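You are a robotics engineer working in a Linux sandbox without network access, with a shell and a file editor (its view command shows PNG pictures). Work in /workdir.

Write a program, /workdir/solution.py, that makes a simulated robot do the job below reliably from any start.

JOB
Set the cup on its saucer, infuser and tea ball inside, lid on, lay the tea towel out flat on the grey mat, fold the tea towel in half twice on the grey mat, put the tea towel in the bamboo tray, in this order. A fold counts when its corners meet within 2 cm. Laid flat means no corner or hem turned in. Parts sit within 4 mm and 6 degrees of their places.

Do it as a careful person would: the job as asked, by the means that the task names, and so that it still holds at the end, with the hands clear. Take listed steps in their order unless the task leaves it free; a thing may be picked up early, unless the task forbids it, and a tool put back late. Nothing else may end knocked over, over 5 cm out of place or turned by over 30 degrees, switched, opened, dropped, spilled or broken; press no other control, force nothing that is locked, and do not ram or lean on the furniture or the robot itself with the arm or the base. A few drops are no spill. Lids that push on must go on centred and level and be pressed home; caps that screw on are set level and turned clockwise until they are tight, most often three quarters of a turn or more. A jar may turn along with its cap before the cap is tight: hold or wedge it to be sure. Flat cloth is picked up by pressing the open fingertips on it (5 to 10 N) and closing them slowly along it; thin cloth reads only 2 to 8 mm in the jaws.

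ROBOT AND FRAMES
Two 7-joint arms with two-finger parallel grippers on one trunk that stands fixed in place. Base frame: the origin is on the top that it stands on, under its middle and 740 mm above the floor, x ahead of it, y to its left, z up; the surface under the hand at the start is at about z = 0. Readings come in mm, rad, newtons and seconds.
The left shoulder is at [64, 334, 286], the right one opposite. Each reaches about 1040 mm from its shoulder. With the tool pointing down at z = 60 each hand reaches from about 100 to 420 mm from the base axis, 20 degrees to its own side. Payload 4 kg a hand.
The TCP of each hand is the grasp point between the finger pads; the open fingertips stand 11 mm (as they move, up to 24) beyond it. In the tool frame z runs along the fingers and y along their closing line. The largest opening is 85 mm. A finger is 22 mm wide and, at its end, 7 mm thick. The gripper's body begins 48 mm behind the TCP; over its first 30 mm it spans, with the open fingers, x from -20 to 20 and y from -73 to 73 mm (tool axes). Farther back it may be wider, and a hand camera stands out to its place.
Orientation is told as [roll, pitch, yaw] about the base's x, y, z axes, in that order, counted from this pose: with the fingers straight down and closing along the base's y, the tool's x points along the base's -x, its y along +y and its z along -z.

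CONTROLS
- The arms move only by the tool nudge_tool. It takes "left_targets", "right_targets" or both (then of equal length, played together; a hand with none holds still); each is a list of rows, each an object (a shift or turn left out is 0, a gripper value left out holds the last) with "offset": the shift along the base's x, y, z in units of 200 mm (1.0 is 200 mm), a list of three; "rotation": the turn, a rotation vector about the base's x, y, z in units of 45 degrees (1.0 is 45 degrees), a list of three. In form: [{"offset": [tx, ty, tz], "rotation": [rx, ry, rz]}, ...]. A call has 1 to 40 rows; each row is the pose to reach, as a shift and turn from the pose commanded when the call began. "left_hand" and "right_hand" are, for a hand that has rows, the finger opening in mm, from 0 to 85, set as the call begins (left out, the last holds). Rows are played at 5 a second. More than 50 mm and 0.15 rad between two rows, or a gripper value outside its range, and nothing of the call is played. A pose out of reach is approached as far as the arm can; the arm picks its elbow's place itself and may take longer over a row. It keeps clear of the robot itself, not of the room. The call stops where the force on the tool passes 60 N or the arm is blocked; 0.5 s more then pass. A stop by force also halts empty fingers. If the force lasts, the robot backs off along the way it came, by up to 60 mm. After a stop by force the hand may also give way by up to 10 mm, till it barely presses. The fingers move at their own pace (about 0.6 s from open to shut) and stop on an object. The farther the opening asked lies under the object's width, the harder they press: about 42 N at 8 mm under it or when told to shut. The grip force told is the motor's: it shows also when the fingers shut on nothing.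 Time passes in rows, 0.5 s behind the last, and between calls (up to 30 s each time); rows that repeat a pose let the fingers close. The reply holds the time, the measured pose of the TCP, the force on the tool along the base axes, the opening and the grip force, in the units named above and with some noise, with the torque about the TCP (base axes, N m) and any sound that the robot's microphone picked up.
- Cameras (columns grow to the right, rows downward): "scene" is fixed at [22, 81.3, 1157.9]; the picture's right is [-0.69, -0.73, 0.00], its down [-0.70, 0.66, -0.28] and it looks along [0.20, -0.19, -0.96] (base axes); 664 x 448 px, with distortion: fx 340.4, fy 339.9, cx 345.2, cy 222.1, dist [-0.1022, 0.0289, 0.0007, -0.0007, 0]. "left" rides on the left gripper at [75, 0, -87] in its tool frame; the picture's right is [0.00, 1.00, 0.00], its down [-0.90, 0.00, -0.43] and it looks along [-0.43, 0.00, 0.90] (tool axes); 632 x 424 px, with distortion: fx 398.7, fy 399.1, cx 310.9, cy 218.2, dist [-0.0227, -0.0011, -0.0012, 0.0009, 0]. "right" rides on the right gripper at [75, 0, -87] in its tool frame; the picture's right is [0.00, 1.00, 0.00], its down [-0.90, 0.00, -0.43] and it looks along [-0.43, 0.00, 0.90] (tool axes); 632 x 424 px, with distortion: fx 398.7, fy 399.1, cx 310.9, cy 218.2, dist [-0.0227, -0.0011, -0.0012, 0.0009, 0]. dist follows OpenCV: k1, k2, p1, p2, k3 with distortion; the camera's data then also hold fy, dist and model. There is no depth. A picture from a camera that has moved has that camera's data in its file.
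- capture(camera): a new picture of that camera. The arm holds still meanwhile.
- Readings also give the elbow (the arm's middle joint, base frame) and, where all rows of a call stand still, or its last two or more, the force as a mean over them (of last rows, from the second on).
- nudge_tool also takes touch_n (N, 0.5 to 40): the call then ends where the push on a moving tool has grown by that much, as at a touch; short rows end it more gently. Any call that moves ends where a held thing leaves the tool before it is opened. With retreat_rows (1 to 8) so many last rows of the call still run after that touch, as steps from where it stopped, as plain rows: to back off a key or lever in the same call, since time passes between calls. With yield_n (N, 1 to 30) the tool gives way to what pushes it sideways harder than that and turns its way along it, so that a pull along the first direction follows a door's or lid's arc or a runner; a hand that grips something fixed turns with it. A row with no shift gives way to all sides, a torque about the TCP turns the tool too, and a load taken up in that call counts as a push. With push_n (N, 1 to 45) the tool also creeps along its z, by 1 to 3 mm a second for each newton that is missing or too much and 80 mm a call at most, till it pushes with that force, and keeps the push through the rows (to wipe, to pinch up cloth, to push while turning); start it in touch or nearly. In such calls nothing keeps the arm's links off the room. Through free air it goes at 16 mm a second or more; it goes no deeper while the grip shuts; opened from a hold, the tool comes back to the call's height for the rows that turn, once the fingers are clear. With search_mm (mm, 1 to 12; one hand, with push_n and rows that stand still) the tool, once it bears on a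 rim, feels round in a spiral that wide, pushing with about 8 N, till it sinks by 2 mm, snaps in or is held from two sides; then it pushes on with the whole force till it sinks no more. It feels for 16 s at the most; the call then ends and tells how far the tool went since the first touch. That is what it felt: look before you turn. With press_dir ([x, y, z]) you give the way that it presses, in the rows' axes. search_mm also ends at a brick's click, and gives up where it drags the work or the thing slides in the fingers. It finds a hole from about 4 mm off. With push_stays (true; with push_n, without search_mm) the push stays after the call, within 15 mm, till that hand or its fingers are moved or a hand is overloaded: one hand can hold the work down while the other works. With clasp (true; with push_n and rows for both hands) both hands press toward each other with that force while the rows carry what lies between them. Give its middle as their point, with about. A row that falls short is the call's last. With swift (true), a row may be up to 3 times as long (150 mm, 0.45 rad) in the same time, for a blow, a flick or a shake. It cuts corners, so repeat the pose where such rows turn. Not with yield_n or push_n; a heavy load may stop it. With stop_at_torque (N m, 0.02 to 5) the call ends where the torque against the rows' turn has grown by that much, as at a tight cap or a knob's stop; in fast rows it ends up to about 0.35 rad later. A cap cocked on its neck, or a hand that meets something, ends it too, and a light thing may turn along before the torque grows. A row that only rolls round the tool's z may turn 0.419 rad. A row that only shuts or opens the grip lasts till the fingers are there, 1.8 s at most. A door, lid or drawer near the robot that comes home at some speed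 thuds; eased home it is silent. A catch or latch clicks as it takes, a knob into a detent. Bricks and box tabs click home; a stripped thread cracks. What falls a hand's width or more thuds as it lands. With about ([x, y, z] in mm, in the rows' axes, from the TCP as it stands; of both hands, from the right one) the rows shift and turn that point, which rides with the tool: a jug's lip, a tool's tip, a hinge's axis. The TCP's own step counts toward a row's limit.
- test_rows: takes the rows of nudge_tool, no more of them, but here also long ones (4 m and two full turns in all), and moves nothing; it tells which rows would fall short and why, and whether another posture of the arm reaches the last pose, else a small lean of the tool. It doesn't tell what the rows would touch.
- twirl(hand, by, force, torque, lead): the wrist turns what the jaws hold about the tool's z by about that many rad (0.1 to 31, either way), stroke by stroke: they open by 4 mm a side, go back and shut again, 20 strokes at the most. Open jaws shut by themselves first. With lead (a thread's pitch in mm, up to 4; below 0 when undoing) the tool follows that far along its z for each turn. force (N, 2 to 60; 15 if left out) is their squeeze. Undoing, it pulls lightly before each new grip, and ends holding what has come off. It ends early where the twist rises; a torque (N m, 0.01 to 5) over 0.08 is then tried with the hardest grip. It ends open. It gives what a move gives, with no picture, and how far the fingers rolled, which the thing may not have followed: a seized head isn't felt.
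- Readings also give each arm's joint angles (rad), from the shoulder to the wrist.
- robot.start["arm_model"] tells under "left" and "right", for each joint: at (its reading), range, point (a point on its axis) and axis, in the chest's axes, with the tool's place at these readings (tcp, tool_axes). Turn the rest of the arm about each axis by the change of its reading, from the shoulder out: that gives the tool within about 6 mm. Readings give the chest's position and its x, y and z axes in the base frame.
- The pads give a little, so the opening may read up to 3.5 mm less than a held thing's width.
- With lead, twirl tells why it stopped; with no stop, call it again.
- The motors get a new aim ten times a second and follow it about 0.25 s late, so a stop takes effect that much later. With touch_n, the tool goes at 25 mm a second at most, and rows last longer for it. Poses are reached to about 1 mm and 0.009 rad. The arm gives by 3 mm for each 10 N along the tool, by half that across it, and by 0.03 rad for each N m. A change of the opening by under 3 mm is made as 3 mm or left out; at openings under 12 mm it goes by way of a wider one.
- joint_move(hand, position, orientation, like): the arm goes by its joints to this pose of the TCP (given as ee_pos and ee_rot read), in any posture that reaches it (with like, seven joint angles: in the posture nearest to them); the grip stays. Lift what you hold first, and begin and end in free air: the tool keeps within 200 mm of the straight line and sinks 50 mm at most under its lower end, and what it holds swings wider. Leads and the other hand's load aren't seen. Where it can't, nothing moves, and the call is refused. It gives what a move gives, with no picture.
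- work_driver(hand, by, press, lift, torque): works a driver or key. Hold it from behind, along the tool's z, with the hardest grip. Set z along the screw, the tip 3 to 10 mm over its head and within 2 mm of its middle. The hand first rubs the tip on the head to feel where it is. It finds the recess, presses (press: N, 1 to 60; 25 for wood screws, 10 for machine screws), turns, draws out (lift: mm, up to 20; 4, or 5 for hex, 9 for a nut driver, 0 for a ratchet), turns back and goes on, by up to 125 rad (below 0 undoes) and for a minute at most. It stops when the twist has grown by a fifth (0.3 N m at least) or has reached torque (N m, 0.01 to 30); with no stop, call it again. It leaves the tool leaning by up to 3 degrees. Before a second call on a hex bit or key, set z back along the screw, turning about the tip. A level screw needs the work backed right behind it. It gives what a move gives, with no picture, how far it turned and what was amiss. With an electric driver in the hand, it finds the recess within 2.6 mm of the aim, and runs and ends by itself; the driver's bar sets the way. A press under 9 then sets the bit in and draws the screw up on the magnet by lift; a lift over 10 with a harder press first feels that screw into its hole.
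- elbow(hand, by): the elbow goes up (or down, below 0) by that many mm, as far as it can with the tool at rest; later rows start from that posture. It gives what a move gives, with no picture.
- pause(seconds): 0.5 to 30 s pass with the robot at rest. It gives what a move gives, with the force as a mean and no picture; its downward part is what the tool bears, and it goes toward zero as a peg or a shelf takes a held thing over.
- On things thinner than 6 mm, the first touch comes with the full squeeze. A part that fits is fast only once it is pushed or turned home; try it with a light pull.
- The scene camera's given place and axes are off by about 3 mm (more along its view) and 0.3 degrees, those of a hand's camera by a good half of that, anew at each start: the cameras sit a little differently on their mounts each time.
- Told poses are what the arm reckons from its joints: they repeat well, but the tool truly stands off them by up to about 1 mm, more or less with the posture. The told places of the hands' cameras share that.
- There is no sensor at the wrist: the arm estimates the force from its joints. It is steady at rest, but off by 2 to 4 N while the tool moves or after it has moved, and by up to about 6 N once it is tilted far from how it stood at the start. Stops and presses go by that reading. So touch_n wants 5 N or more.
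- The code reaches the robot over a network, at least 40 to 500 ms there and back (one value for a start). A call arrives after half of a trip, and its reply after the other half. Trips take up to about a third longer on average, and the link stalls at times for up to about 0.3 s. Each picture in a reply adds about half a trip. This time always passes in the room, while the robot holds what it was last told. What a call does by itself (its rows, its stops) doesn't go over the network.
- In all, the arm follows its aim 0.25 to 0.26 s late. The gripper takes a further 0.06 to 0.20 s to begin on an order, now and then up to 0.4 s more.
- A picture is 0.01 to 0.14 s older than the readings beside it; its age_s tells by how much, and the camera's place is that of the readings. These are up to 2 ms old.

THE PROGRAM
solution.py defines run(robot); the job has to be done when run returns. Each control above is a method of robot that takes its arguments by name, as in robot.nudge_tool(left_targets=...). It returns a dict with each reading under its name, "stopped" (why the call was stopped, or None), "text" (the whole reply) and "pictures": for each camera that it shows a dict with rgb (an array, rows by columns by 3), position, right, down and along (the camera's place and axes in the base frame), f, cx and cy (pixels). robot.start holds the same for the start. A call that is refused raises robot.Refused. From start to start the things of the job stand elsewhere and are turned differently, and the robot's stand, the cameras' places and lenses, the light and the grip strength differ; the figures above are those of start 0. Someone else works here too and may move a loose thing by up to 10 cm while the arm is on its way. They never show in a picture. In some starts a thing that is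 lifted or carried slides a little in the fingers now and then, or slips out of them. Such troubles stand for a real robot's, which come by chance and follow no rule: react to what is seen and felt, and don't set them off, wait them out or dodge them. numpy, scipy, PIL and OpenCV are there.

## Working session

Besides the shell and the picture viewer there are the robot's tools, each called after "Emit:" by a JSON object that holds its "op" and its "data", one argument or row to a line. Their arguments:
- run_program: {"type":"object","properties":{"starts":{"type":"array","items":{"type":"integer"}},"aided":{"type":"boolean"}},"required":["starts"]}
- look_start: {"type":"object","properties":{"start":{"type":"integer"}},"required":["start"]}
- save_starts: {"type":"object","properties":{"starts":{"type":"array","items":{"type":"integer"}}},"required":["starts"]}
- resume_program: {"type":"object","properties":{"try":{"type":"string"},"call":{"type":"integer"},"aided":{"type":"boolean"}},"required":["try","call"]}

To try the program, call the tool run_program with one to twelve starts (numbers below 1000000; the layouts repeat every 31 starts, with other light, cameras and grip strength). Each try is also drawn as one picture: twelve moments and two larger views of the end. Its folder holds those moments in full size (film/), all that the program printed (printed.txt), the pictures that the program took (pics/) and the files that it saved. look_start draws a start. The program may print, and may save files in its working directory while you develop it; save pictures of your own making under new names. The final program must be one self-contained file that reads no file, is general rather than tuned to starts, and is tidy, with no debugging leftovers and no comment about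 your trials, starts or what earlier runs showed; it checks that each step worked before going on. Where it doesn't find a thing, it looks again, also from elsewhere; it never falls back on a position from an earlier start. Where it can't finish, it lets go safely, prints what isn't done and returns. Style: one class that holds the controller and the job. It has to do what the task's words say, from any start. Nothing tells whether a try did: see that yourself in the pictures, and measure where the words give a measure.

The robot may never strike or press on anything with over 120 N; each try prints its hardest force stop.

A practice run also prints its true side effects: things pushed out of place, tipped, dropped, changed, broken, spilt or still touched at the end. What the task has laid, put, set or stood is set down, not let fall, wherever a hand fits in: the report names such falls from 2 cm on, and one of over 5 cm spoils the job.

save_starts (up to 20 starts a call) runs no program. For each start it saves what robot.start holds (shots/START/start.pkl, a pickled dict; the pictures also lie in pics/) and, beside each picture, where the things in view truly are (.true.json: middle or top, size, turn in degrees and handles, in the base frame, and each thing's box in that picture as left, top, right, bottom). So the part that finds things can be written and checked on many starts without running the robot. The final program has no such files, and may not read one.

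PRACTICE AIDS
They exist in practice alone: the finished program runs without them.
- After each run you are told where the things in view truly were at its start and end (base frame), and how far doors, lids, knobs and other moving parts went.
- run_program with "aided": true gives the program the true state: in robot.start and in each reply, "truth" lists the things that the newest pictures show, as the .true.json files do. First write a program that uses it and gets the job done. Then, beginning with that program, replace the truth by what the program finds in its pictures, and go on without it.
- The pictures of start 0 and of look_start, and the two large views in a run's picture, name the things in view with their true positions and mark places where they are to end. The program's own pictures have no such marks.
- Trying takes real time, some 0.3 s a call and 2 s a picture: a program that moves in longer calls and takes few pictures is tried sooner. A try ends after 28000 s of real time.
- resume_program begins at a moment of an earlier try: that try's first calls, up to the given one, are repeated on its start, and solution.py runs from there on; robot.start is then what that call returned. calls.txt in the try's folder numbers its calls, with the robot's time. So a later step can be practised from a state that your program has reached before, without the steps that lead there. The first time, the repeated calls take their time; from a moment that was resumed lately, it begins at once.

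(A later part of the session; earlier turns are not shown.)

```bash
cd /workdir/dev; cat p_geom.py p_clothvis.py
```

```text
    # ------------------------------------------------------------------ geometry

    @staticmethod
    def azimuth(d):
        return np.degrees(np.arctan2(d[1], d[0]))

    @staticmethod
    def heading(angle):
        return np.array([np.cos(np.radians(angle)), np.sin(np.radians(angle)), 0.0])

    @staticmethod
    def wrapped(angle):
        return (angle + 180) % 360 - 180

    @staticmethod
    def unit(d):
        return d / max(np.linalg.norm(d), 1e-9)

    @staticmethod
    def cross(a, b):
        return a[..., 0] * b[..., 1] - a[..., 1] * b[..., 0]

    @staticmethod
    def gap(a, b):
        """Distance seen from above."""
        return np.hypot(a[..., 0] - b[..., 0], a[..., 1] - b[..., 1])

    @staticmethod
    def axes(pose):
        """The tool's axes, as columns."""
        turn = Rotation.from_euler("z", pose[3], degrees=True)
        lean = Rotation.from_rotvec([pose[5], -pose[4], 0.0], degrees=True)
        return (turn * lean).as_matrix() @ TOOL_DOWN

    @staticmethod
    def fingers(pose):
        """The direction in which the fingers point, for one pose or many."""
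        yaw, pitch, roll = np.radians(pose[..., 3]), np.radians(pose[..., 4]), np.radians(pose[..., 5])
        lean = np.hypot(pitch, roll)
        k = np.sinc(lean / np.pi)
        return np.stack([k * (pitch * np.cos(yaw) - roll * np.sin(yaw)),
                         k * (pitch * np.sin(yaw) + roll * np.cos(yaw)), -np.cos(lean)], -1)

    def bearing(self, hand, point):
        return self.azimuth(point[:3] - self.shoulder[hand])

    def twist(self, hand, pose):
        """Yaw counted from the arm's own direction; the wrist has its stops at 0 and 360."""
        return pose[3] - self.bearing(hand, pose)

    def make_pose(self, hand, point, yaw, pitch=0.0, roll=0.0):
        bearing = self.bearing(hand, point)
        return np.array([*point[:3], bearing + (yaw - bearing) % 360, pitch, roll])

    def in_reach(self, hand, pose):
        """Whether elbow and wrist stay inside their ranges, for one pose or many."""
        along = self.fingers(pose)
        wrist = pose[..., :3] - WRIST * along - self.shoulder[hand]
        span, out = np.linalg.norm(wrist, axis=-1), np.hypot(wrist[..., 0], wrist[..., 1])
        bend = np.arccos(np.clip((FOREARM ** 2 + span ** 2 - UPPER_ARM ** 2) / (2 * FOREARM * span), -1, 1))
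        slope = np.arctan2(wrist[..., 2], out) - bend
        outward = (wrist[..., :2] * along[..., :2]).sum(-1) / out
        straightness = outward * np.cos(slope) + along[..., 2] * np.sin(slope)
        return (span > 266) & (span < 710) & (straightness > np.cos(np.radians(108)))

    def eased(self, hand, pose):
        """The pose, turned and leaned as little as it takes to bring it into reach."""
        pose = pose.copy()
        pose[3] = self.bearing(hand, pose) + np.clip(self.twist(hand, pose), 22, 338)
        outward = self.heading(-self.twist(hand, pose))[:2]
        leans = np.arange(0, 80, 0.5)
        tries = np.tile(pose, (2 * len(leans), 1))
        tries[:, 4:] += np.stack([leans, -leans], 1).reshape(-1, 1) * outward
        return tries[np.argmax(self.in_reach(hand, tries))]

    @staticmethod
    def shifted(pose, shift):
        return pose + np.r_[shift, 0.0, 0.0, 0.0]

    # -------------------------------------------------------------------- motion

    def command(self, name, **arguments):
        reply = getattr(self.robot, name)(**arguments)
        if "left_ee_pos" in reply:
            self.state = reply
        return reply

    def describe(self, tip, turn, rough):
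        """The pose for a place and a rotation from the tool's zero, with the yaw that is nearest to a rough one."""
        x, y, z, w = turn.as_quat()
        yaw = 2 * np.degrees(np.arctan2(z, w))
        lean = (Rotation.from_euler("z", -yaw, degrees=True) * turn).as_rotvec(degrees=True)
        return np.r_[tip, rough + self.wrapped(yaw - rough), -lean[1], lean[0]]

    def pose(self, hand):
        turn = Rotation.from_euler("xyz", self.state[hand + "_ee_rot"])
        tip = np.array(self.state[hand + "_ee_pos"]) - TIP * turn.apply(UP)
        wound = np.degrees(sum(self.state[hand + "_joint angles"][4::2])) * (1 if hand == "right" else -1)
        return self.describe(tip, turn, self.bearing(hand, tip) + 180 + wound)

    def width(self, hand):
        return self.state[hand + "_gripper_width"]

    def rows_through(self, paths, step, rigid):
        """Poses, one for each row and hand, that lead through the given waypoints in step."""
        rows = {hand: [self.pose(hand)] for hand in paths}
        for leg in range(max(len(path) for path in paths.values())):
            ends = {hand: path[min(leg, len(path) - 1)] for hand, path in paths.items()}
            if not rigid:
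                ends = {hand: self.eased(hand, end) for hand, end in ends.items()}
            count = 1
            while True:
                pieces, worst = {}, 0.0
                for hand, end in ends.items():
                    piece = list(np.linspace(rows[hand][-1], end, count + 1))
                    if not rigid:
                        piece[1:-1] = [self.eased(hand, pose) for pose in piece[1:-1]]
                    change = np.diff(piece, axis=0)
                    tcp = np.array(piece)[:, :3] - TIP * self.fingers(np.array(piece))
                    turn = np.hypot(np.abs(change[:, 3]), np.linalg.norm(change[:, 4:], axis=1))
                    worst = max(worst, np.linalg.norm(np.diff(tcp, axis=0), axis=1).max() / step, turn.max() / 7.8)
                    pieces[hand] = piece[1:]
                if worst <= 1:
                    break
                if count > 150:
                    raise Trouble("no smooth way for the arm")
                count = max(count + 1, int(count * min(worst, 8)))
            for hand, piece in pieces.items():
                rows[hand] += piece
        return rows

    def move(self, paths, step=47.0, opening=None, hold=0, rigid=False, **options):
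        """Lead each hand through its waypoints. Returns why the move was stopped, if it was.

        Unless rigid is set, a hand may lean a little to keep within reach.
        """
        paths = {hand: list(np.atleast_2d(path)) for hand, path in paths.items()}
        rows = {hand: poses + poses[-1:] * hold for hand, poses in self.rows_through(paths, step, rigid).items()}
        for first in range(0, max(len(poses) for poses in rows.values()) - 1, 40):
            arguments, goals = dict(options), {}
            for hand, poses in rows.items():
                frames = [self.axes(pose) for pose in poses[first:first + 41]]
                tcps = [pose[:3] - TIP * frame[:, 2] for pose, frame in zip(poses[first:], frames)]
                arguments[hand + "_targets"] = [
                    {"offset": ((tcp - tcps[0]) / 200).tolist(),
                     "rotation": (Rotation.from_matrix(frame @ frames[0].T).as_rotvec(degrees=True) / 45).tolist()}
                    for tcp, frame in zip(tcps[1:], frames[1:])]
                goals[hand] = poses[first + len(frames) - 1]
                if opening is not None:
                    arguments[hand + "_hand"] = float(opening)
            stopped = self.command("nudge_tool", **arguments)["stopped"]
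            if stopped:
                return stopped
            if "push_n" not in options and any(
                    np.linalg.norm(self.pose(hand)[:3] - goal[:3]) > 12 for hand, goal in goals.items()):
                return "fell short"
        return None

    def go(self, paths, **options):
        """A move that has to arrive."""
        stopped = self.move(paths, **options)
        if stopped:
            raise Trouble(stopped)

    def grip(self, hands, opening, **options):
        self.move({hand: self.pose(hand) for hand in hands}, opening=opening, rigid=True, **options)

    def raised(self, hand, height):
        """The hand's present pose, but at least that high."""
        pose = self.pose(hand)
        pose[2] = max(pose[2], height)
        return pose

    def take_posture(self, hand, pose, wrist=1.2):
        """Go to a pose by the joints: the elbow above the line from shoulder to wrist, the wrist bent about so."""
        axes, mirror = self.axes(pose), 1 if hand == "right" else -1
        line = pose[:3] - WRIST * axes[:, 2] - self.shoulder[hand]
        span = min(np.linalg.norm(line), UPPER_ARM + FOREARM)
        rise = np.arccos((UPPER_ARM ** 2 + span ** 2 - FOREARM ** 2) / (2 * UPPER_ARM * span))
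        elbow = np.arccos((span ** 2 - UPPER_ARM ** 2 - FOREARM ** 2) / (2 * UPPER_ARM * FOREARM))
        like = [mirror * np.radians(self.azimuth(line)), np.arccos(line[2] / span) - rise, 0.0, elbow, 0.0, wrist,
                mirror * np.radians(self.twist(hand, pose) - 180)]
        self.command("joint_move", hand=hand, position=(pose[:3] - TIP * axes[:, 2]).tolist(),
                     orientation=Rotation.from_matrix(axes @ TOOL_DOWN).as_euler("xyz").tolist(), like=np.array(like).tolist())

    def straighten(self, hand):
        """Bring a wandering elbow back up."""
        if abs(self.state[hand + "_joint angles"][2]) > 0.7:
            try:
                self.take_posture(hand, self.pose(hand))
            except self.robot.Refused:
                self.command("elbow", hand=hand, by=200)

    # ------------------------------------------------------------- keeping clear

    def hand_shape(self, pose, opening):
        """Centres and radii of balls that cover the fingers, the camera and the wrist."""
        half = opening / 2
        paired = ((0, half + 3, -12, 12), (0, half + 8, -34, 14), (0, half / 2 + 34, -64, 21),
                  (0, 42, -98, 30), (78, 30, -115, 28))
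        balls = np.array([[x, side * y, z, radius] for x, y, z, radius in paired for side in (1, -1)]
                         + [[0, 0, -back, 48] for back in (160, 220, 280, WRIST)])
        return pose[:3] + balls[:, :3] @ self.axes(pose).T, balls[:, 3]

    def outside(self, thing, points):
        """How far points lie outside a thing's footprint, a rectangle with rounded corners."""
        offset = points - thing["centre"]
        local = np.stack([offset @ self.heading(thing["yaw"] + turn) for turn in (0, 90)], -1)
        excess = np.abs(local) - thing["half"] + thing["rounding"]
        return np.linalg.norm(np.maximum(excess, 0), axis=-1) + np.minimum(excess.max(-1), 0) - thing["rounding"]

    def clearance(self, pose, opening, things):
        """The least distance between a hand and any of the things; of the bamboo tray only the rim counts."""
        centres, radii = self.hand_shape(pose, opening)
        room = []
        for thing in things:
            beside = self.outside(thing, centres)
            beside = np.maximum(beside, -beside - 8 if thing is self.tray else 0)
            room.append(np.hypot(np.maximum(beside, 0), np.maximum(centres[:, 2] - thing["top"], 0)) - radii)
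        return np.min(room)

    def between_hands(self, poses, opening):
        (first, radii), (second, others) = (self.hand_shape(pose, opening) for pose in poses)
        return (np.linalg.norm(first[:, None] - second, axis=-1) - radii[:, None] - others).min()

    def cleared(self, hand, pose, opening):
        """The pose, leaned as little as it takes to keep the hand off the things around."""
        for lean in range(0, 36, 7):
            tries = [pose + np.r_[0, 0, 0, 0, lean * self.heading(way)[:2]] for way in range(0, 360, 45)]
            room = [self.clearance(one, opening, self.obstacles()) if self.in_reach(hand, one) else -1 for one in tries]
            if max(room) > 3:
                return tries[np.argmax(room)]
        return pose

    @staticmethod
    def block(centre, yaw, half, rounding, top):
        return {"centre": np.r_[centre[:2], 0.0], "yaw": yaw, "half": np.array(half), "rounding": rounding, "top": top}

    def post(self, centre, radius, top):
        return self.block(centre, 0.0, radius, radius, top)

    def obstacles(self, but=None):
        """What the hands have to keep off, as far as it has been seen."""
        parts = [self.post(foot, PARTS[name]["radius"], foot[2] + PARTS[name]["height"])
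                 for name, foot in self.feet.items() if name != but]
        return self.fixtures + parts + [tray for tray in (self.tea_tray, self.tray) if tray]

    def rest_pose(self, hand):
        """Where a hand waits, out of the other's way and sight."""
        return self.make_pose(hand, REST[hand], self.bearing(hand, REST[hand]) + 180)

    def way_up(self, hand):
        """A pose above the hand's present one; the left hand also draws away from the right arm's base."""
        away = self.pose(hand)[:3] - self.shoulder["right"]
        room = max(0, 220 - np.hypot(*away[:2])) if hand == "left" else 0
        return self.shifted(self.raised(hand, 160), room * self.unit(away * [1, 1, 0]))

    def retire(self, hand):
        return [self.way_up(hand), self.rest_pose(hand)]

    # ------------------------------------------------------------------- cameras

    def capture(self, camera):
        """A new picture, with a mask of what it shows of the room: all but the fingers."""
        picture = dict(self.command("capture", camera=camera)["pictures"][camera])
        picture["seen"] = np.pad(np.ones(np.array(picture["rgb"].shape[:2]) - 4, np.float32), 2)
        if camera in HANDS:
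            pose, inner = self.pose(camera), self.width(camera) / 2 - 1
            tips = -13 * (self.width(camera) / OPEN) ** 3 + 2
            finger = np.array([[x, y, z] for x in (-13, 13)
                               for y, z in ((inner, tips), (inner + 11, tips), (inner, -65), (inner + 55, -65))])
            for side in (1, -1):
                outline = self.project(picture, pose[:3] + (finger * [1, side, 1]) @ self.axes(pose).T)
                cv2.fillConvexPoly(picture["seen"], cv2.convexHull(outline.astype(np.int32)), 0)
        red, green, blue = cv2.split(np.log(cv2.GaussianBlur(picture["rgb"].astype(np.float32), (0, 0), 0.7) + 8))
        picture["tones"] = cv2.merge([red - green, blue - green, green])
        if camera not in self.grey:
            tones, seen, _ = self.top_view(picture, "tones", WORK, 180, 3)
            self.grey[camera] = np.median(tones[seen], 0)
        picture["grey"] = self.grey[camera]
        picture["tones"] -= picture["grey"]
        return picture

    @staticmethod
    def project(picture, points):
        """Pixel places of points of the base frame."""
        ray = points - picture["position"]
        depth = np.maximum(ray @ picture["along"], 1e-3)
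        x = np.clip(ray @ picture["right"] / depth, -1.5, 1.5)
        y = np.clip(ray @ picture["down"] / depth, -1.5, 1.5)
        k1, k2, p1, p2, k3 = picture.get("dist", np.zeros(5))
        r2 = x * x + y * y
        radial = 1 + r2 * (k1 + r2 * (k2 + r2 * k3))
        column = picture["f"] * (x * radial + 2 * p1 * x * y + p2 * (r2 + 2 * x * x)) + picture["cx"]
        row = picture.get("fy", picture["f"]) * (y * radial + p1 * (r2 + 2 * y * y) + 2 * p2 * x * y) + picture["cy"]
        return np.stack([column, row], -1)

    @staticmethod
    def sample(image, places):
        places = places.astype(np.float32)
        return cv2.remap(image, places[..., 0], places[..., 1], cv2.INTER_LINEAR)

    def top_view(self, picture, layer, centre, half, scale=1.0):
        """The level plane through centre, as seen from above, and which part of it the picture shows.

        Returns the image, the mask and the place of the image's first pixel; columns run along x
        and rows along y, scale mm each.
        """
        origin = np.asarray(centre, float) - [half, half, 0]
        count = int(2 * half / scale)
        x, y = np.meshgrid(*[np.arange(0, count + 4, 4) * scale] * 2)
        coarse = self.project(picture, origin + np.stack([x, y, 0 * x], -1)).astype(np.float32)
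        pixels = self.sample(coarse, np.stack(np.meshgrid(*[np.arange(count) / 4] * 2), -1))
        return self.sample(picture[layer], pixels), self.sample(picture["seen"], pixels) > 0.5, origin

    def view_pose(self, hand, point, yaw, distance, pitch):
        """A pose from which the point shows in the middle of the picture's unhidden part."""
        pose = self.make_pose(hand, point, yaw, pitch)
        sight = self.unit(CAMERA_AXIS + [0.06, 0.0, 0.03])
        for _ in range(8):
            pose[:3] = point - self.axes(pose) @ (CAMERA_PLACE + distance * sight)
            pose = self.eased(hand, pose)
        return pose

    def look(self, hand, point, yaw, distance, pitch=-12):
        """A picture of the point from one hand, while the other hand waits or keeps its hold."""
        goals = {hand: self.view_pose(hand, point, yaw, distance, pitch)}
        if OTHER[hand] not in self.holding:
            goals[OTHER[hand]] = self.rest_pose(OTHER[hand])
        if min(self.pose(free)[2] for free in goals) < 150:
            self.move({free: self.way_up(free) for free in goals})
        self.move(goals, opening=OPEN)
        return self.capture(hand)

    # ---------------------------------------------------------- seeing the towel

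    def see_towel(self, picture, around, height=2.0):
        """Outline and corners of the towel in a picture, or None."""
        image, seen, origin = self.top_view(picture, "rgb", [around[0], around[1], height], 400)
        image = cv2.GaussianBlur(image.astype(np.float32), (0, 0), 0.8)
        hue = (np.log((image[..., 2] + 10) / (image[..., 0] + 10)) - picture["grey"] @ [-1, 1, 0]) * seen
        if (hue > 0.5).sum() < 400:
            return None
        blue = np.clip((hue - np.median(hue[hue > 0.5]) + 0.5) / 0.4, 0, 1) * seen
        mask = cv2.morphologyEx((blue > 0.35).astype(np.uint8), cv2.MORPH_OPEN, np.ones((3, 3)))
        mask = cv2.morphologyEx(mask, cv2.MORPH_CLOSE, cv2.getStructuringElement(cv2.MORPH_ELLIPSE, (15, 15)))
        ring = max(cv2.findContours(mask, cv2.RETR_EXTERNAL, cv2.CHAIN_APPROX_NONE)[0], key=cv2.contourArea)
        area = cv2.contourArea(ring, True)
        if abs(area) < 600:
            return None
        ring = ring[::int(np.sign(area)), 0].astype(float)
        ring = np.r_[ring, ring[:1]]
        walked = np.r_[0, np.cumsum(np.linalg.norm(np.diff(ring, axis=0), axis=1))]
        ring = np.stack([np.interp(np.arange(walked[-1]), walked, ring[:, k]) for k in (0, 1)], 1)
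        clear = self.sample(cv2.erode(seen.astype(np.uint8), np.ones((9, 9))), ring[None])[0] > 0
        towel = {"outline": np.c_[ring + origin[:2], np.zeros(len(ring))], "area": abs(area), "whole": clear.all(),
                 "blue": blue, "origin": origin}
        towel["centre"] = towel["outline"].mean(0)
        towel["tips"] = [self.describe_tip(towel, index) for index in self.tip_indices(towel["outline"]) if clear[index]]
        return towel

    def frame(self, towel):
        """The least rectangle round the towel: middle, axes (across and along the site) and size along them."""
        middle, size, turn = cv2.minAreaRect(towel["outline"][:, :2].astype(np.float32))
        quarters = round((self.azimuth(self.across) - turn) / 90)
        across = self.heading(turn + 90 * quarters)
        return np.r_[middle, 0.0], across, np.cross(UP, across), np.roll(size, quarters)

    def corners(self, towel):
        """Where the middle parts of the towel's four sides would meet, anticlockwise from the near left."""
        middle, across, along, size = self.frame(towel)
        points = np.stack([(towel["outline"] - middle) @ axis for axis in (across, along)], 1)
        lines = []
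        for axis, side in ((0, -1), (1, -1), (0, 1), (1, 1)):
            part = points[(side * points[:, axis] > 0) & (np.abs(points[:, 1 - axis]) < 0.36 * size[1 - axis])]
            slope, offset = np.polyfit(part[:, 1 - axis], part[:, axis], 1)
            lines.append([*np.roll([1, -slope], axis), -offset])
        meets = np.cross(lines, np.roll(lines, -1, 0))
        return middle + meets[:, :2] / meets[:, 2:] @ [across, along]

    def between_stripes(self, towel, point, along, pitch, inward):
        """The place midway between two stripes that is nearest to a point of the towel's border."""
        steps = np.linspace(-1, 1, 80, endpoint=False) * pitch
        places = point - towel["origin"] + steps[:, None, None] * along + np.arange(5, 18)[:, None] * inward
        wave = self.sample(towel["blue"], places).mean(1) @ np.exp(2j * np.pi * steps / pitch)
        return point + np.angle(wave) / (2 * np.pi) * pitch * along

    def tip_indices(self, outline):
        """Where an anticlockwise outline, one point a mm, comes to a point."""
        ahead, behind = np.roll(outline, -20, 0) - outline, np.roll(outline, 20, 0) - outline
        angle = np.degrees(np.arctan2(self.cross(ahead, behind), (ahead * behind).sum(1))) % 360
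        sharpest = np.min([np.roll(angle, k) for k in range(-10, 11)], 0)
        return np.flatnonzero((angle < 145) & (angle == sharpest))

    def describe_tip(self, towel, index):
        """A point of the outline, with a score for how well the stripes there fit a corner of the towel.

        "odds" are the log odds that it is a corner, from that score, its sharpness and how far it stands out.
        """
        outline = towel["outline"]
        sides = [self.unit(outline[(index + 20 * way) % len(outline)] - outline[index]) for way in (1, -1)]
        tip = {"index": index, "point": outline[index], "sides": sides, "score": 0.0}
        bluntness = max(np.degrees(np.arccos(sides[0] @ sides[1])) - 92, 0)
        a, b = np.meshgrid(np.arange(2.0, 46), np.arange(2.0, 42))
        stripes = np.maximum(np.clip(4.0 - np.abs(a + 0.5 - STRIPE * LONG), 0, 2),
                             np.clip(3.6 - np.abs(b + 0.5 - STRIPE * SHORT), 0, 2))
        for span in (22, 42):
            hems = []
            for way in (1, -1):
                points = outline[(index + way * np.arange(4, span)) % len(outline)]
                middle = points.mean(0)
                along = np.linalg.svd(points - middle, full_matrices=False)[2][0]
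                hems.append((middle, along * np.sign(along @ (middle - outline[index])),
                             np.abs(self.cross(points - middle, along)).max()))
            (first, ahead, bow), (second, behind, other_bow) = hems
            if self.cross(ahead, behind) < 0.88 or max(bow, other_bow) > 2.5:
                continue
            point = first + ahead * self.cross(second - first, behind) / self.cross(ahead, behind)
            if self.gap(point, outline[index]) > 6:
                continue
            for long, short in ((ahead, behind), (behind, ahead)):
                places = point - towel["origin"] + a[..., None] * long + b[..., None] * short
                white = 1 - self.sample(towel["blue"], places)
                score = np.corrcoef(white.ravel(), stripes.ravel())[0, 1] if white.std() > 0.01 else 0.0
                if score > tip["score"]:
                    tip.update(point=point, sides=[ahead, behind], score=score)
        tip["odds"] = (8 * max(tip["score"] - 0.45, 0) - 0.05 * bluntness
                       + 0.009 * self.gap(tip["point"], towel["centre"]) - 1)
        return tip
```

```bash
cd /workdir/runs; for d in 138_start129 138_start131 138_start134 138_start148 138_start170 138_start180; do echo "== $d"; grep -E "PROBE|TRUE|fold size|trouble|GOOD|>> (fold|lay_in)" $d/log.txt | awk '/>> fold_once/{n++} n==1' | cut -c1-200; done
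```

```text
== 138_start129
>> fold_once
   PROBE slant 0.8
   fold size [297.  179.6] fill 0.968 at [397.5 203.9   0. ] az -45.0
   TRUE fold_once spread 9 [[1, 1], [-1, 3], [9, 2]] 0.5 10.0
>> fold_again
   fold size [294.9 178.2] fill 0.951 at [379.2 274.9   0. ] az -45.0
   TRUE push_to_edge spread 19 [[2, 2], [8, 4], [17, 1]] 0.5 7.0
   PROBE clamped 20 100 l2.9 [392. 342.   8.] [[238, 361, 8], [236, 358, -10], [525, 359, -4], [527, 363, -2]]
   PROBE pinched 107 l2.9 [392. 342.   8.] r4.4 [382. 212.   3.] [[238, 355, 11], [235, 356, -4], [527, 356, 1], [528, 358, 2]]
   PROBE over 109 l2.9 [361. 381. 111.] r3.3 [493. 369.  98.] [[327, 361, -13], [332, 385, -15], [322, 385, 6], [314, 400, 9]]
   PROBE over 111 l2.9 [362. 135.  13.] r3.3 [492. 135.  10.] [[319, 230, 1], [319, 237, 3], [315, 242, 9], [316, 245, 12]]
   fold size [178.  149.1] fill 0.930 at [411.8 188.5   0. ] az -37.2
   TRUE fold_again spread 20 [[0, 1, 0, -1], [9, 2, -3, -7], [1, 3, 10, 13]] 0.25 33.0
>> lay_in_tray
   fold size [149.3 180.4] fill 0.931 at [375.8 274.7   0. ] az -44.5
   TRUE push_to_edge spread 23 [[-9, -2, 4, 7], [1, 1, -1, -1], [-6, 0, 6, 10]] 0.26 32.0
   PROBE clamped 13 138 l3.5 [320. 341.   9.] [[431, 361, -6], [438, 361, -1], [444, 363, 5], [448, 363, 9]]
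   PROBE pinched 145 l3.5 [320. 341.   9.] r4.0 [313. 207.   3.] [[432, 360, -4], [439, 360, 0], [447, 362, 6], [451, 361, 8]]
   PROBE over 147 l3.5 [633. 357. 138.] r3.3 [767. 344. 126.] [[598, 359, 45], [593, 373, 44], [604, 376, 13], [595, 382, 30]]
   PROBE over 149 l3.5 [624. 130.  23.] r3.3 [758. 129.  12.] [[586, 234, 5], [585, 242, 10], [605, 272, 12], [594, 262, 9]]
   fold size [184.6 161.9] fill 0.861 at [677.8 194.8   0. ] az -45.0
   TRUE lay_in_tray spread 43 [[-7, -7, 12, 2], [18, 10, -19, -9], [5, 7, 12, 9]] 0.27 31.0
!! trouble the corners do not meet
!! trouble time
== 138_start131
>> fold_once
   PROBE slant 4.5
   fold size [301.9 179.7] fill 0.950 at [366.  201.3   0. ] az -45.6
   TRUE fold_once spread 12 [[8, 5], [0, 1], [9, 10]] 0.5 12.0
>> fold_again
   fold size [301.3 178.4] fill 0.950 at [363.9 270.8   0. ] az -44.9
   TRUE push_to_edge spread 20 [[8, 5], [3, 6], [7, 18]] 0.5 12.0
   PROBE clamped 18 96 l2.8 [377. 340.   8.] [[224, 360, 7], [216, 359, -4], [507, 354, -10], [512, 361, 9]]
   PROBE pinched 103 l2.8 [377. 340.   8.] r3.7 [365. 206.   3.] [[223, 354, 10], [215, 354, 0], [508, 356, -3], [514, 357, 10]]
   PROBE over 105 l2.8 [327. 381. 112.] r3.7 [461. 369. 100.] [[288, 353, -6], [286, 370, -21], [288, 366, 8], [275, 397, 15]]
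   PROBE over 107 l2.8 [327. 136.  12.] r3.7 [460. 134.   8.] [[284, 235, 1], [286, 257, 6], [280, 246, 3], [279, 245, 15]]
   fold size [180.8 151.7] fill 0.934 at [372.1 188.7   0. ] az -39.9
   TRUE fold_again spread 21 [[0, 5, -3, -3], [10, -10, 0, 0], [1, 6, 2, 17]] 0.26 25.0
>> lay_in_tray
   fold size [153.6 180.3] fill 0.933 at [362.6 271.5   0. ] az -43.4
   TRUE push_to_edge spread 24 [[-11, 10, 1, 0], [1, 5, -2, -3], [-4, 5, 1, 15]] 0.26 21.0
   PROBE clamped 12 134 l4.4 [300. 340.   8.] [[415, 361, -4], [437, 358, 5], [429, 365, 2], [428, 364, 16]]
   PROBE pinched 141 l4.4 [300. 340.   8.] r7.6 [299. 203.   3.] [[416, 360, -3], [439, 356, 4], [431, 363, 2], [431, 363, 14]]
   PROBE over 143 l3.9 [589. 351. 139.] r4.4 [726. 358. 127.] [[549, 346, 46], [542, 369, 33], [549, 371, 29], [553, 396, 35]]
   PROBE over 145 l3.9 [600. 125.  22.] r4.4 [737. 142.  12.] [[557, 232, 5], [556, 250, 7], [559, 255, 8], [571, 251, 23]]
   fold size [175.9 150.9] fill 0.932 at [654.1 189.9   0. ] az -37.5
   TRUE lay_in_tray spread 28 [[-5, -4, 0, 10], [14, -4, -9, -1], [5, 9, 10, 23]] 0.26 26.0
!! GOOD
!! trouble the corners do not meet
!! trouble no second corner is in reach
!! trouble time
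== 138_start134
>> fold_once
   PROBE slant 0.5
   fold size [300.8 177.6] fill 0.964 at [376.5 196.3   0. ] az -45.6
   TRUE fold_once spread 6 [[-4, -6], [2, 1], [5, 2]] 0.51 12.0
>> fold_again
   fold size [295.6 176.8] fill 0.950 at [373.9 270.1   0. ] az -44.7
   TRUE push_to_edge spread 10 [[-4, -6], [4, 6], [5, 4]] 0.5 9.0
   PROBE clamped 14 98 l2.4 [386. 341.   8.] [[228, 360, -3], [233, 354, -11], [523, 355, -11], [517, 360, -6]]
   PROBE pinched 105 l2.4 [386. 341.   8.] r4.5 [377. 206.   3.] [[226, 353, 1], [232, 352, -2], [524, 354, -3], [519, 356, 0]]
   PROBE over 107 l2.4 [340. 381. 112.] r3.9 [472. 372.  98.] [[297, 355, -7], [310, 364, -13], [299, 374, 8], [296, 409, 18]]
   PROBE over 109 l2.4 [340. 136.  11.] r3.9 [473. 136.   8.] [[293, 232, 4], [302, 240, 2], [298, 247, 1], [302, 245, 7]]
   fold size [183.2 148. ] fill 0.947 at [393.4 186.5   0. ] az -37.2
   TRUE fold_again spread 18 [[-8, 3, 1, 4], [8, 3, -6, -4], [5, 2, 2, 8]] 0.26 29.0
>> lay_in_tray
   fold size [149.  185.4] fill 0.945 at [378.1 273.5   0. ] az -44.2
   TRUE push_to_edge spread 20 [[-10, -2, 7, 5], [-8, 3, 1, 4], [0, 1, 0, 6]] 0.26 23.0
   PROBE clamped 15 136 l3.9 [321. 340.   9.] [[434, 372, 1], [442, 361, 1], [451, 362, -1], [450, 360, 5]]
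   PROBE pinched 143 l3.9 [321. 340.  10.] r3.3 [315. 204.   2.] [[436, 369, 4], [443, 358, 2], [453, 359, -1], [453, 355, 6]]
   PROBE over 145 l3.9 [611. 356. 139.] r3.3 [748. 353. 126.] [[558, 363, 49], [571, 377, 43], [574, 373, 28], [571, 385, 44]]
   PROBE over 147 l3.9 [617. 131.  22.] r2.7 [752. 139.  12.] [[571, 237, 13], [578, 247, 10], [583, 267, 5], [582, 258, 11]]
   fold size [185.6 154.4] fill 0.899 at [667.  194.9   0. ] az -39.8
   TRUE lay_in_tray spread 34 [[-10, -1, 7, 5], [15, 5, -14, -6], [9, 8, 5, 10]] 0.28 23.0
!! GOOD
!! trouble the corners do not meet
!! trouble the towel is not in the fingers
!! trouble time
== 138_start148
>> fold_once
   PROBE slant 1.2
   fold size [303.3 181.6] fill 0.960 at [335.1 252.6   0. ] az -44.8
   TRUE fold_once spread 7 [[7, 1], [1, 1], [-1, 1]] 0.5 9.0
>> fold_again
   fold size [299.9 178.3] fill 0.945 at [336.7 325.8   0. ] az -45.6
   TRUE push_to_edge spread 8 [[6, 1], [4, 1], [4, 1]] 0.5 8.0
   PROBE clamped 19 111 l2.5 [350. 392.   8.] [[196, 412, -4], [189, 409, -7], [481, 403, -12], [482, 405, -10]]
   PROBE pinched 118 l2.5 [350. 392.   8.] r3.6 [336. 262.   3.] [[195, 409, -2], [188, 407, -4], [482, 402, -3], [484, 403, -1]]
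   PROBE over 120 l2.9 [301. 432. 112.] r3.2 [432. 419. 100.] [[262, 404, -14], [260, 401, -20], [264, 414, 10], [256, 421, 18]]
   PROBE over 122 l2.9 [301. 187.  12.] r3.2 [431. 184.   8.] [[257, 284, 1], [258, 303, 1], [253, 291, 1], [252, 291, 3]]
   fold size [180.8 151.4] fill 0.948 at [350.  238.8   0. ] az -38.9
   TRUE fold_again spread 18 [[0, 4, -2, -2], [9, -9, -1, 1], [1, 1, 1, 3]] 0.26 26.0
>> lay_in_tray
   fold size [151.9 179.7] fill 0.949 at [335.1 327.9   0. ] az -43.7
   TRUE push_to_edge spread 18 [[-9, 8, 1, 0], [-1, 5, -2, -2], [-5, -9, -6, -4]] 0.25 20.0
   PROBE clamped 20 149 l4.0 [274. 394.   8.] [[387, 414, -5], [404, 409, -8], [397, 416, -6], [397, 416, -4]]
   PROBE pinched 156 l4.0 [274. 394.   8.] r3.6 [270. 260.   3.] [[388, 412, -4], [406, 407, -6], [402, 412, -3], [401, 411, -1]]
   PROBE over 158 l4.0 [567. 419. 140.] r3.2 [700. 409. 128.] [[527, 435, 44], [521, 429, 33], [532, 437, 30], [532, 442, 36]]
   PROBE over 160 l4.0 [554. 194.  22.] r3.2 [689. 193.  12.] [[520, 301, 5], [521, 319, 5], [526, 321, 5], [530, 314, 11]]
   fold size [174.5 153. ] fill 0.941 at [613.4 251.4   0. ] az -43.3
   TRUE lay_in_tray spread 22 [[-4, -3, 2, 5], [13, -5, -8, 0], [5, 5, 5, 11]] 0.26 25.0
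!! GOOD
== 138_start170
>> fold_once
   PROBE slant 4.5
   fold size [296.3 180.5] fill 0.952 at [397.7 206.1   0. ] az -45.8
   TRUE fold_once spread 9 [[8, 1], [-2, 3], [3, 3]] 0.51 12.0
>> fold_again
   fold size [295.6 179.2] fill 0.952 at [375.8 274.4   0. ] az -44.8
   TRUE push_to_edge spread 16 [[7, 2], [-1, 12], [3, 11]] 0.5 12.0
   PROBE clamped 19 103 l2.9 [389. 342.   8.] [[235, 356, 0], [229, 358, -4], [518, 354, -12], [521, 364, 2]]
   PROBE pinched 110 l2.9 [389. 342.   8.] r5.2 [379. 210.   3.] [[234, 351, 4], [227, 353, 1], [520, 356, -7], [523, 360, 4]]
   PROBE over 112 l2.9 [360. 382. 112.] r4.8 [493. 372.  99.] [[332, 377, -12], [331, 400, -24], [320, 390, 1], [309, 414, 10]]
   PROBE over 114 l2.9 [361. 136.  13.] r4.8 [493. 137.   8.] [[317, 235, 2], [320, 255, 10], [313, 242, 1], [310, 240, 12]]
   fold size [183.4 149.2] fill 0.925 at [407.2 189.2   0. ] az -40.2
   TRUE fold_again spread 21 [[1, 7, -2, -6], [8, -11, 1, 2], [1, 10, 1, 12]] 0.26 28.0
>> lay_in_tray
   fold size [150.7 183.9] fill 0.924 at [378.3 278.3   0. ] az -43.7
   TRUE push_to_edge spread 21 [[-9, 11, 0, -2], [2, 6, -2, -5], [0, 7, -1, 10]] 0.27 26.0
   PROBE clamped 15 141 l4.3 [319. 341.   9.] [[431, 365, 0], [453, 361, 4], [441, 369, -1], [443, 371, 9]]
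   PROBE pinched 148 l4.3 [319. 341.   9.] r9.2 [315. 208.   3.] [[431, 365, 1], [453, 359, 5], [443, 366, 2], [443, 367, 10]]
   PROBE over 150 l4.3 [639. 361. 139.] r3.1 [772. 362. 127.] [[593, 395, 54], [588, 406, 39], [589, 401, 47], [583, 411, 55]]
   PROBE over 152 l4.3 [645. 137.  23.] r3.1 [778. 146.  12.] [[602, 240, 7], [601, 260, 11], [602, 255, 12], [598, 252, 18]]
   fold size [177.5 149.5] fill 0.927 at [694.9 198.    0. ] az -37.6
   TRUE lay_in_tray spread 20 [[-1, 2, 2, -3], [11, -8, -3, 0], [6, 10, 11, 16]] 0.26 27.0
!! GOOD
!! trouble the corners do not meet
!! trouble no second corner is in reach
!! trouble the towel is not in the fingers
!! trouble the towel is not in the fingers
!! trouble time
== 138_start180
>> fold_once
   PROBE slant 4.6
   fold size [300.5 181. ] fill 0.947 at [373.6 197.5   0. ] az -45.0
   TRUE fold_once spread 23 [[5, 2], [4, 22], [3, 5]] 0.5 25.0
>> fold_again
   fold size [300.5 181. ] fill 0.942 at [368.6 274.2   0. ] az -45.0
   TRUE push_to_edge spread 22 [[4, 1], [4, 22], [4, -1]] 0.49 25.0
   PROBE clamped 20 83 l1.7 [385. 344.   8.] [[227, 361, 4], [222, 356, -1], [516, 337, 1], [516, 359, 3]]
   PROBE pinched 90 l1.7 [385. 344.   8.] r2.0 [370. 209.   3.] [[227, 349, 6], [221, 348, 1], [515, 328, 1], [518, 349, 4]]
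   PROBE over 92 l1.7 [331. 382. 112.] r2.0 [466. 367.  99.] [[310, 346, -17], [316, 353, -33], [325, 367, -22], [292, 421, 15]]
   PROBE over 94 l1.7 [332. 136.  12.] r2.0 [466. 132.   8.] [[302, 238, 1], [308, 261, 4], [310, 257, 5], [286, 218, 9]]
   fold size [194.3 155.3] fill 0.876 at [386.9 189.4   0. ] az -39.7
   TRUE fold_again spread 46 [[0, 8, 10, -18], [6, -16, -12, 22], [1, 4, 5, 10]] 0.27 35.0
!! trouble the corners do not meet
!! trouble the towel is not in the fingers
!! trouble no second corner is in reach
```

```bash
cd /workdir/dev; ls old/132; grep -n -A8 "def take_line" old/132/p_cloth.py; sed -n '/>> fold_again/,/>> lay_in_tray/p' ../runs/138_start148/log.txt | cut -c1-170 | head -70
```

```text
harness.py
p_cloth.py
p_clothvis.py
p_geom.py
p_head.py
p_see.py
p_tea.py
446:    def take_line(self, hems, fold):
447-        """Take the folded towel at both ends of a line from its hems to its first fold, where a pinch holds all layers."""
448-        self.clamp_hems(hems)
449-        self.pinch({"right": self.table_pose("right", fold + 9 * self.along, self.azimuth(-self.along), -8)})
450-        self.probe("pinched")
451-
452-    def lay_over(self, rim, way, across, end):
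453-        """Lift what hangs from the held line, give it a quarter turn and draw it toward the robot over a rim.
454-
>> fold_again
#96 t=237.6  L[145.1 462.6 240.6] tw180 [-0. -0.] w85.3 F[0 0 0]
#97 t=241.4  R[336.1 252.2 151. ] tw188 [0. 0.] w85.3 F[ 2 -1  0] E[359.  -9. 656.]
#98 t=243.6  R[335.2 253.   11.5] tw188 [-0. -0.] w85.3 F[0 0 1] E[372.  72. 600.]
#99 t=245.9  R[334.3 254.2 -11. ] tw188 [-0. -0.] w85.3 F[ 1 -2  4] E[371.  87. 587.] stopped in row 7 (right hand): the force on the tool changed by as much as was asked
#100 t=247.2  R[334.5 254.2 -11.3] tw188 [-0. -0.] w85.7 F[ 0 -2  8] E[371.  88. 587.]
#101 t=249.3  R[336.2 327.1 -11.4] tw186 [-0.  0.] w85.7 F[-1 -3  9] E[371. 118. 555.]
#102 t=251.7  L[143.9 462.8 240.4] tw180 [-0. -0.] w85.3 F[1 0 0] R[335.6 326.4 155.3] tw186 [-0.  0.] w85.3 F[ 1 -1  0] E[360.  43. 625.]
#103 t=253.5  L[145.6 463.4 240.6] tw180 [-0. -0.] w85.3 F[1 0 0] R[336.  312.9 299.7] tw187 [-12.   0.] w85.3 F[ 1 -2  0] E[337. -64. 682.]
#104 cap right [[186, 407, -9], [484, 401, -13], [486, 402, -12], [192, 410, -5]] 0.5 8.0
   seen 10 whole True area 0.468 [([186, 407], 0.41), ([190, 239], 0.46), ([484, 235], 0.46)]
   fold size [299.9 178.3] fill 0.945 at [336.7 325.8   0. ] az -45.6
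   TRUE push_to_edge spread 8 [[6, 1], [4, 1], [4, 1]] 0.5 8.0
#105 t=258.3  L[145.7 463.6 240.1] tw180 [-0. -0.] w51.8 F[1 0 1] R[724.4 -30.9 301.1] tw180 [-0. -0.] w51.8 F[ 1 -1  1] E[ 427. -130.  674.]
#106 t=264.7 joint_move L[335.8 352.1 170. ] tw261 [-0. 55.] w51.8 F[-1  0  1] [0.346, 0.461, -0.185, 2.423, 0.278, -0.682, -1.555]
#107 t=269.1  L[350.8 404.7   2.6] tw167 [ 0. 58.] w51.8 F[-1  2  2]
#108 t=271.9  L[350.1 378.    1.5] tw170 [ 0. 58.] w52.6 F[-2  3 -1] stopped in row 9 (left hand): the force on the tool changed by as much as was asked; the c
#109 t=273.5  L[350.5 382.4  22.5] tw169 [-0. 58.] w51.8 F[0 2 0]
#110 t=275.4  L[349.8 392.1   7.5] tw168 [ 0. 58.] w2.5 F[-2  1  1]
#111 cap left [[189, 409, -7], [481, 403, -12], [482, 405, -10], [196, 412, -4]] 0.51 19.0
   PROBE clamped 19 111 l2.5 [350. 392.   8.] [[196, 412, -4], [189, 409, -7], [481, 403, -12], [482, 405, -10]]
>> pinch 32
#112 t=279.2  R[337.5 247.2 150.8] tw188 [-8. -0.] w32.0 F[ 0 -2  1] E[346. -46. 675.]
#113 t=281.4  R[337.9 246.1  14.4] tw188 [-8. -0.] w32.0 F[ 1 -1  0] E[359.  50. 621.]
#114 t=283.2  R[337.7 247.4   2.3] tw188 [-8. -0.] w32.0 F[ 0 -1  2] E[358.  61. 613.] stopped in row 5 (right hand): the force on the tool changed by as much as was aske
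#115 t=284.5  R[337.5 252.6   2.6] tw188 [-8. -0.] w22.3 F[-1 -2  7] E[359.  63. 612.]
#116 t=285.8  R[337.4 256.7   3. ] tw188 [-8. -0.] w13.0 F[-1 -2  9] E[359.  63. 610.]
#117 t=287.6  R[336.5 262.1   3. ] tw188 [-8.  0.] w3.6 F[-2 -2  7] E[356.  66. 609.]
#118 cap left [[188, 407, -4], [482, 402, -3], [484, 403, -1], [195, 409, -2]] 0.47 19.0
   PROBE pinched 118 l2.5 [350. 392.   8.] r3.6 [336. 262.   3.] [[195, 409, -2], [188, 407, -4], [482, 402, -3], [484, 403, -1]]
#119 t=293.6  L[300.9 431.7 112.2] tw253 [ 0. 42.] w2.9 F[-1  0  3] R[431.8 418.6  99.5] tw284 [-0.  0.] w3.2 F[ 0 -1  0] E[447. 116. 518.]
#120 cap left [[260, 401, -20], [264, 414, 10], [256, 421, 18], [262, 404, -14]] 0.11 126.0
   PROBE over 120 l2.9 [301. 432. 112.] r3.2 [432. 419. 100.] [[262, 404, -14], [260, 401, -20], [264, 414, 10], [256, 421, 18]]
#121 t=298.1  L[301.  186.9  11.7] tw280 [-0. 42.] w2.9 F[0 1 3] R[430.8 183.7   8.4] tw293 [ 0. 25.] w3.2 F[ 0 -1  2] E[421.  14. 623.]
#122 cap left [[258, 303, 1], [253, 291, 1], [252, 291, 3], [257, 284, 1]] 0.25 26.0
   PROBE over 122 l2.9 [301. 187.  12.] r3.2 [431. 184.   8.] [[257, 284, 1], [258, 303, 1], [253, 291, 1], [252, 291, 3]]
#123 t=300.1  R[430.8 183.6   8.2] tw293 [ 0. 25.] w22.3 F[-1 -1  1] E[421.  14. 623.]
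#124 t=301.6  R[431.2 157.5  62.8] tw294 [ 0. 25.] w22.3 F[ 0 -2  0] E[420. -78. 665.]
#125 t=302.8  L[301.1 186.8  12.2] tw280 [-0. 42.] w15.5 F[0 0 3]
#126 t=305.9  L[290.8 187.1 171.5] tw280 [ 0. 30.] w15.5 F[-2  1  1]
#127 t=311.9 joint_move L[145.2 463.2 239.5] tw180 [-0.  0.] w15.5 F[ 0 -1 -1] [0.288, 0.227, 0.021, 1.744, -0.007, 1.169, 0.014]
#128 t=314.1  L[145.2 463.  239.3] tw180 [-0.  0.] w15.5 F[ 1 -2 -1] R[431.2 157.5 159.7] tw294 [ 0. 25.] w22.3 F[ 0 -2  0] E[ 443. -218.  671.]
#129 t=319.1  L[312.9 266.2 270.7] tw181 [-20.  -0.] w85.3 F[0 0 2] R[724.9 -32.3 300.4] tw180 [-0. -0.] w85.3 F[1 0 1] E[ 455. -194.  666.]
#130 cap left [[258, 303, 1], [253, 294, 1], [253, 293, 3], [257, 285, 1]] 0.26 26.0
   seen 11 whole True area 0.240 [([429, 324], 0.56), ([275, 156], 0.53)]
   fold size [180.8 151.4] fill 0.948 at [350.  238.8   0. ] az -38.9
   TRUE fold_again spread 18 [[0, 4, -2, -2], [9, -9, -1, 1], [1, 1, 1, 3]] 0.26 26.0
>> lay_in_tray
```

```bash
cd /workdir/runs; for d in 132_start*; do echo "== $d"; grep -E "TRUE" $d/log.txt | cut -c1-200; done
```

```text
== 132_start125
   TRUE fold_once spread 11 [[6, 8], [5, 1], [7, -1]] 0.5 26.0
   TRUE push_to_edge spread 10 [[6, 8], [6, 0], [5, -2]] 0.48 25.0
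   TRUE fold_again spread 28 [[0, 12, -6, -6], [4, -14, 7, 4], [1, 6, 1, 2]] 0.27 29.0
   TRUE push_to_edge spread 27 [[-3, 13, -7, -4], [0, 12, -5, -7], [1, 6, -1, 0]] 0.27 19.0
   TRUE lay_in_tray spread 21 [[0, 10, -4, -6], [6, -11, 3, 2], [5, 10, 5, 6]] 0.27 23.0
== 132_start129
   TRUE fold_once spread 20 [[-2, -12], [-2, -1], [15, 16]] 0.5 21.0
   TRUE push_to_edge spread 28 [[-2, -12], [8, 2], [25, 25]] 0.51 19.0
   TRUE fold_again spread 25 [[-6, 0, 1, 6], [6, -1, -6, 1], [1, 4, 7, 22]] 0.26 25.0
   TRUE push_to_edge spread 32 [[-7, 1, 6, 0], [-4, -1, -1, 6], [-8, 4, 6, 22]] 0.26 22.0
   TRUE lay_in_tray spread 28 [[-8, -2, 4, 6], [1, -4, -3, 6], [5, 10, 14, 29]] 0.27 29.0
== 132_start131
   TRUE fold_once spread 6 [[3, 6], [3, 1], [1, 1]] 0.51 10.0
   TRUE push_to_edge spread 18 [[4, 6], [2, 11], [0, 13]] 0.5 10.0
== 132_start134
   TRUE fold_once spread 12 [[-3, -4], [-1, -1], [12, 1]] 0.51 13.0
   TRUE push_to_edge spread 20 [[-3, -3], [5, 5], [19, 12]] 0.5 11.0
   TRUE fold_again spread 15 [[-6, -1, 2, 5], [5, 0, -5, -1], [1, 3, 6, 9]] 0.26 30.0
   TRUE push_to_edge spread 23 [[-7, -2, 5, 3], [-1, -3, 1, 4], [-12, 2, 4, 8]] 0.26 24.0
   TRUE lay_in_tray spread 34 [[-14, -9, 12, 11], [11, 5, -12, -5], [5, 13, 10, 12]] 0.28 23.0
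== 132_start136
   TRUE fold_once spread 30 [[23, 2], [0, 2], [20, 12]] 0.51 21.0
   TRUE push_to_edge spread 35 [[22, 4], [3, 16], [27, 19]] 0.51 21.0
   TRUE fold_again spread 21 [[-1, 8, -4, -3], [8, -7, 2, -3], [1, 13, 2, 15]] 0.25 21.0
   TRUE push_to_edge spread 21 [[-8, 7, -2, 3], [0, 8, -4, -3], [0, 13, 2, 15]] 0.26 20.0
   TRUE lay_in_tray spread 19 [[0, 6, -3, -3], [8, -7, 0, -1], [5, 16, 8, 21]] 0.27 22.0
== 132_start148
   TRUE fold_once spread 25 [[14, 4], [3, 0], [21, 5]] 0.5 22.0
   TRUE push_to_edge spread 37 [[14, 3], [9, 8], [33, 9]] 0.5 21.0
== 132_start154
   TRUE fold_once spread 21 [[6, 14], [3, 16], [-1, 4]] 0.51 12.0
   TRUE push_to_edge spread 21 [[6, 16], [1, 14], [0, -4]] 0.5 9.0
== 132_start155
   TRUE fold_once spread 22 [[13, 3], [-8, 1], [16, 3]] 0.53 17.0
   TRUE push_to_edge spread 29 [[13, 2], [11, 6], [24, 4]] 0.51 11.0
   TRUE fold_again spread 21 [[-1, 7, -3, -3], [8, -10, 1, 1], [1, 7, 2, 5]] 0.27 19.0
   TRUE push_to_edge spread 27 [[-11, 10, 0, 0], [3, 6, -4, -4], [-10, 7, 0, 3]] 0.26 19.0
   TRUE lay_in_tray spread 18 [[-3, 2, -3, 4], [9, -8, -2, 1], [5, 10, 7, 12]] 0.27 21.0
== 132_start157
   TRUE fold_once spread 9 [[-4, -9], [1, 3], [0, -3]] 0.51 11.0
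   TRUE push_to_edge spread 10 [[-4, -8], [8, 1], [6, -5]] 0.5 10.0
   TRUE fold_again spread 38 [[-21, 16, 2, 3], [13, 13, -14, -12], [6, 15, 3, 14]] 0.27 25.0
   TRUE push_to_edge spread 36 [[-13, -14, 15, 12], [-20, 15, 2, 3], [7, 14, 2, 12]] 0.27 24.0
   TRUE lay_in_tray spread 36 [[-16, 7, 2, 7], [15, 7, -13, -9], [8, 19, 15, 23]] 0.27 28.0
== 132_start163
   TRUE fold_once spread 25 [[13, 21], [1, 15], [1, 0]] 0.51 12.0
   TRUE push_to_edge spread 26 [[13, 21], [1, 15], [3, -3]] 0.5 12.0
   TRUE fold_again spread 43 [[1, 6, 4, -10], [-2, -22, 21, 3], [3, 3, 2, 5]] 0.27 33.0
   TRUE push_to_edge spread 43 [[1, 21, -22, 0], [1, 6, 2, -9], [3, 3, 2, 4]] 0.27 20.0
   TRUE lay_in_tray spread 31 [[-9, -6, 20, -4], [5, -14, 4, 5], [8, 8, 8, 10]] 0.27 24.0
== 132_start164
   TRUE fold_once spread 13 [[-4, -13], [1, 1], [5, 1]] 0.5 12.0
   TRUE push_to_edge spread 19 [[-6, -14], [10, 1], [15, 3]] 0.49 12.0
== 132_start170
```

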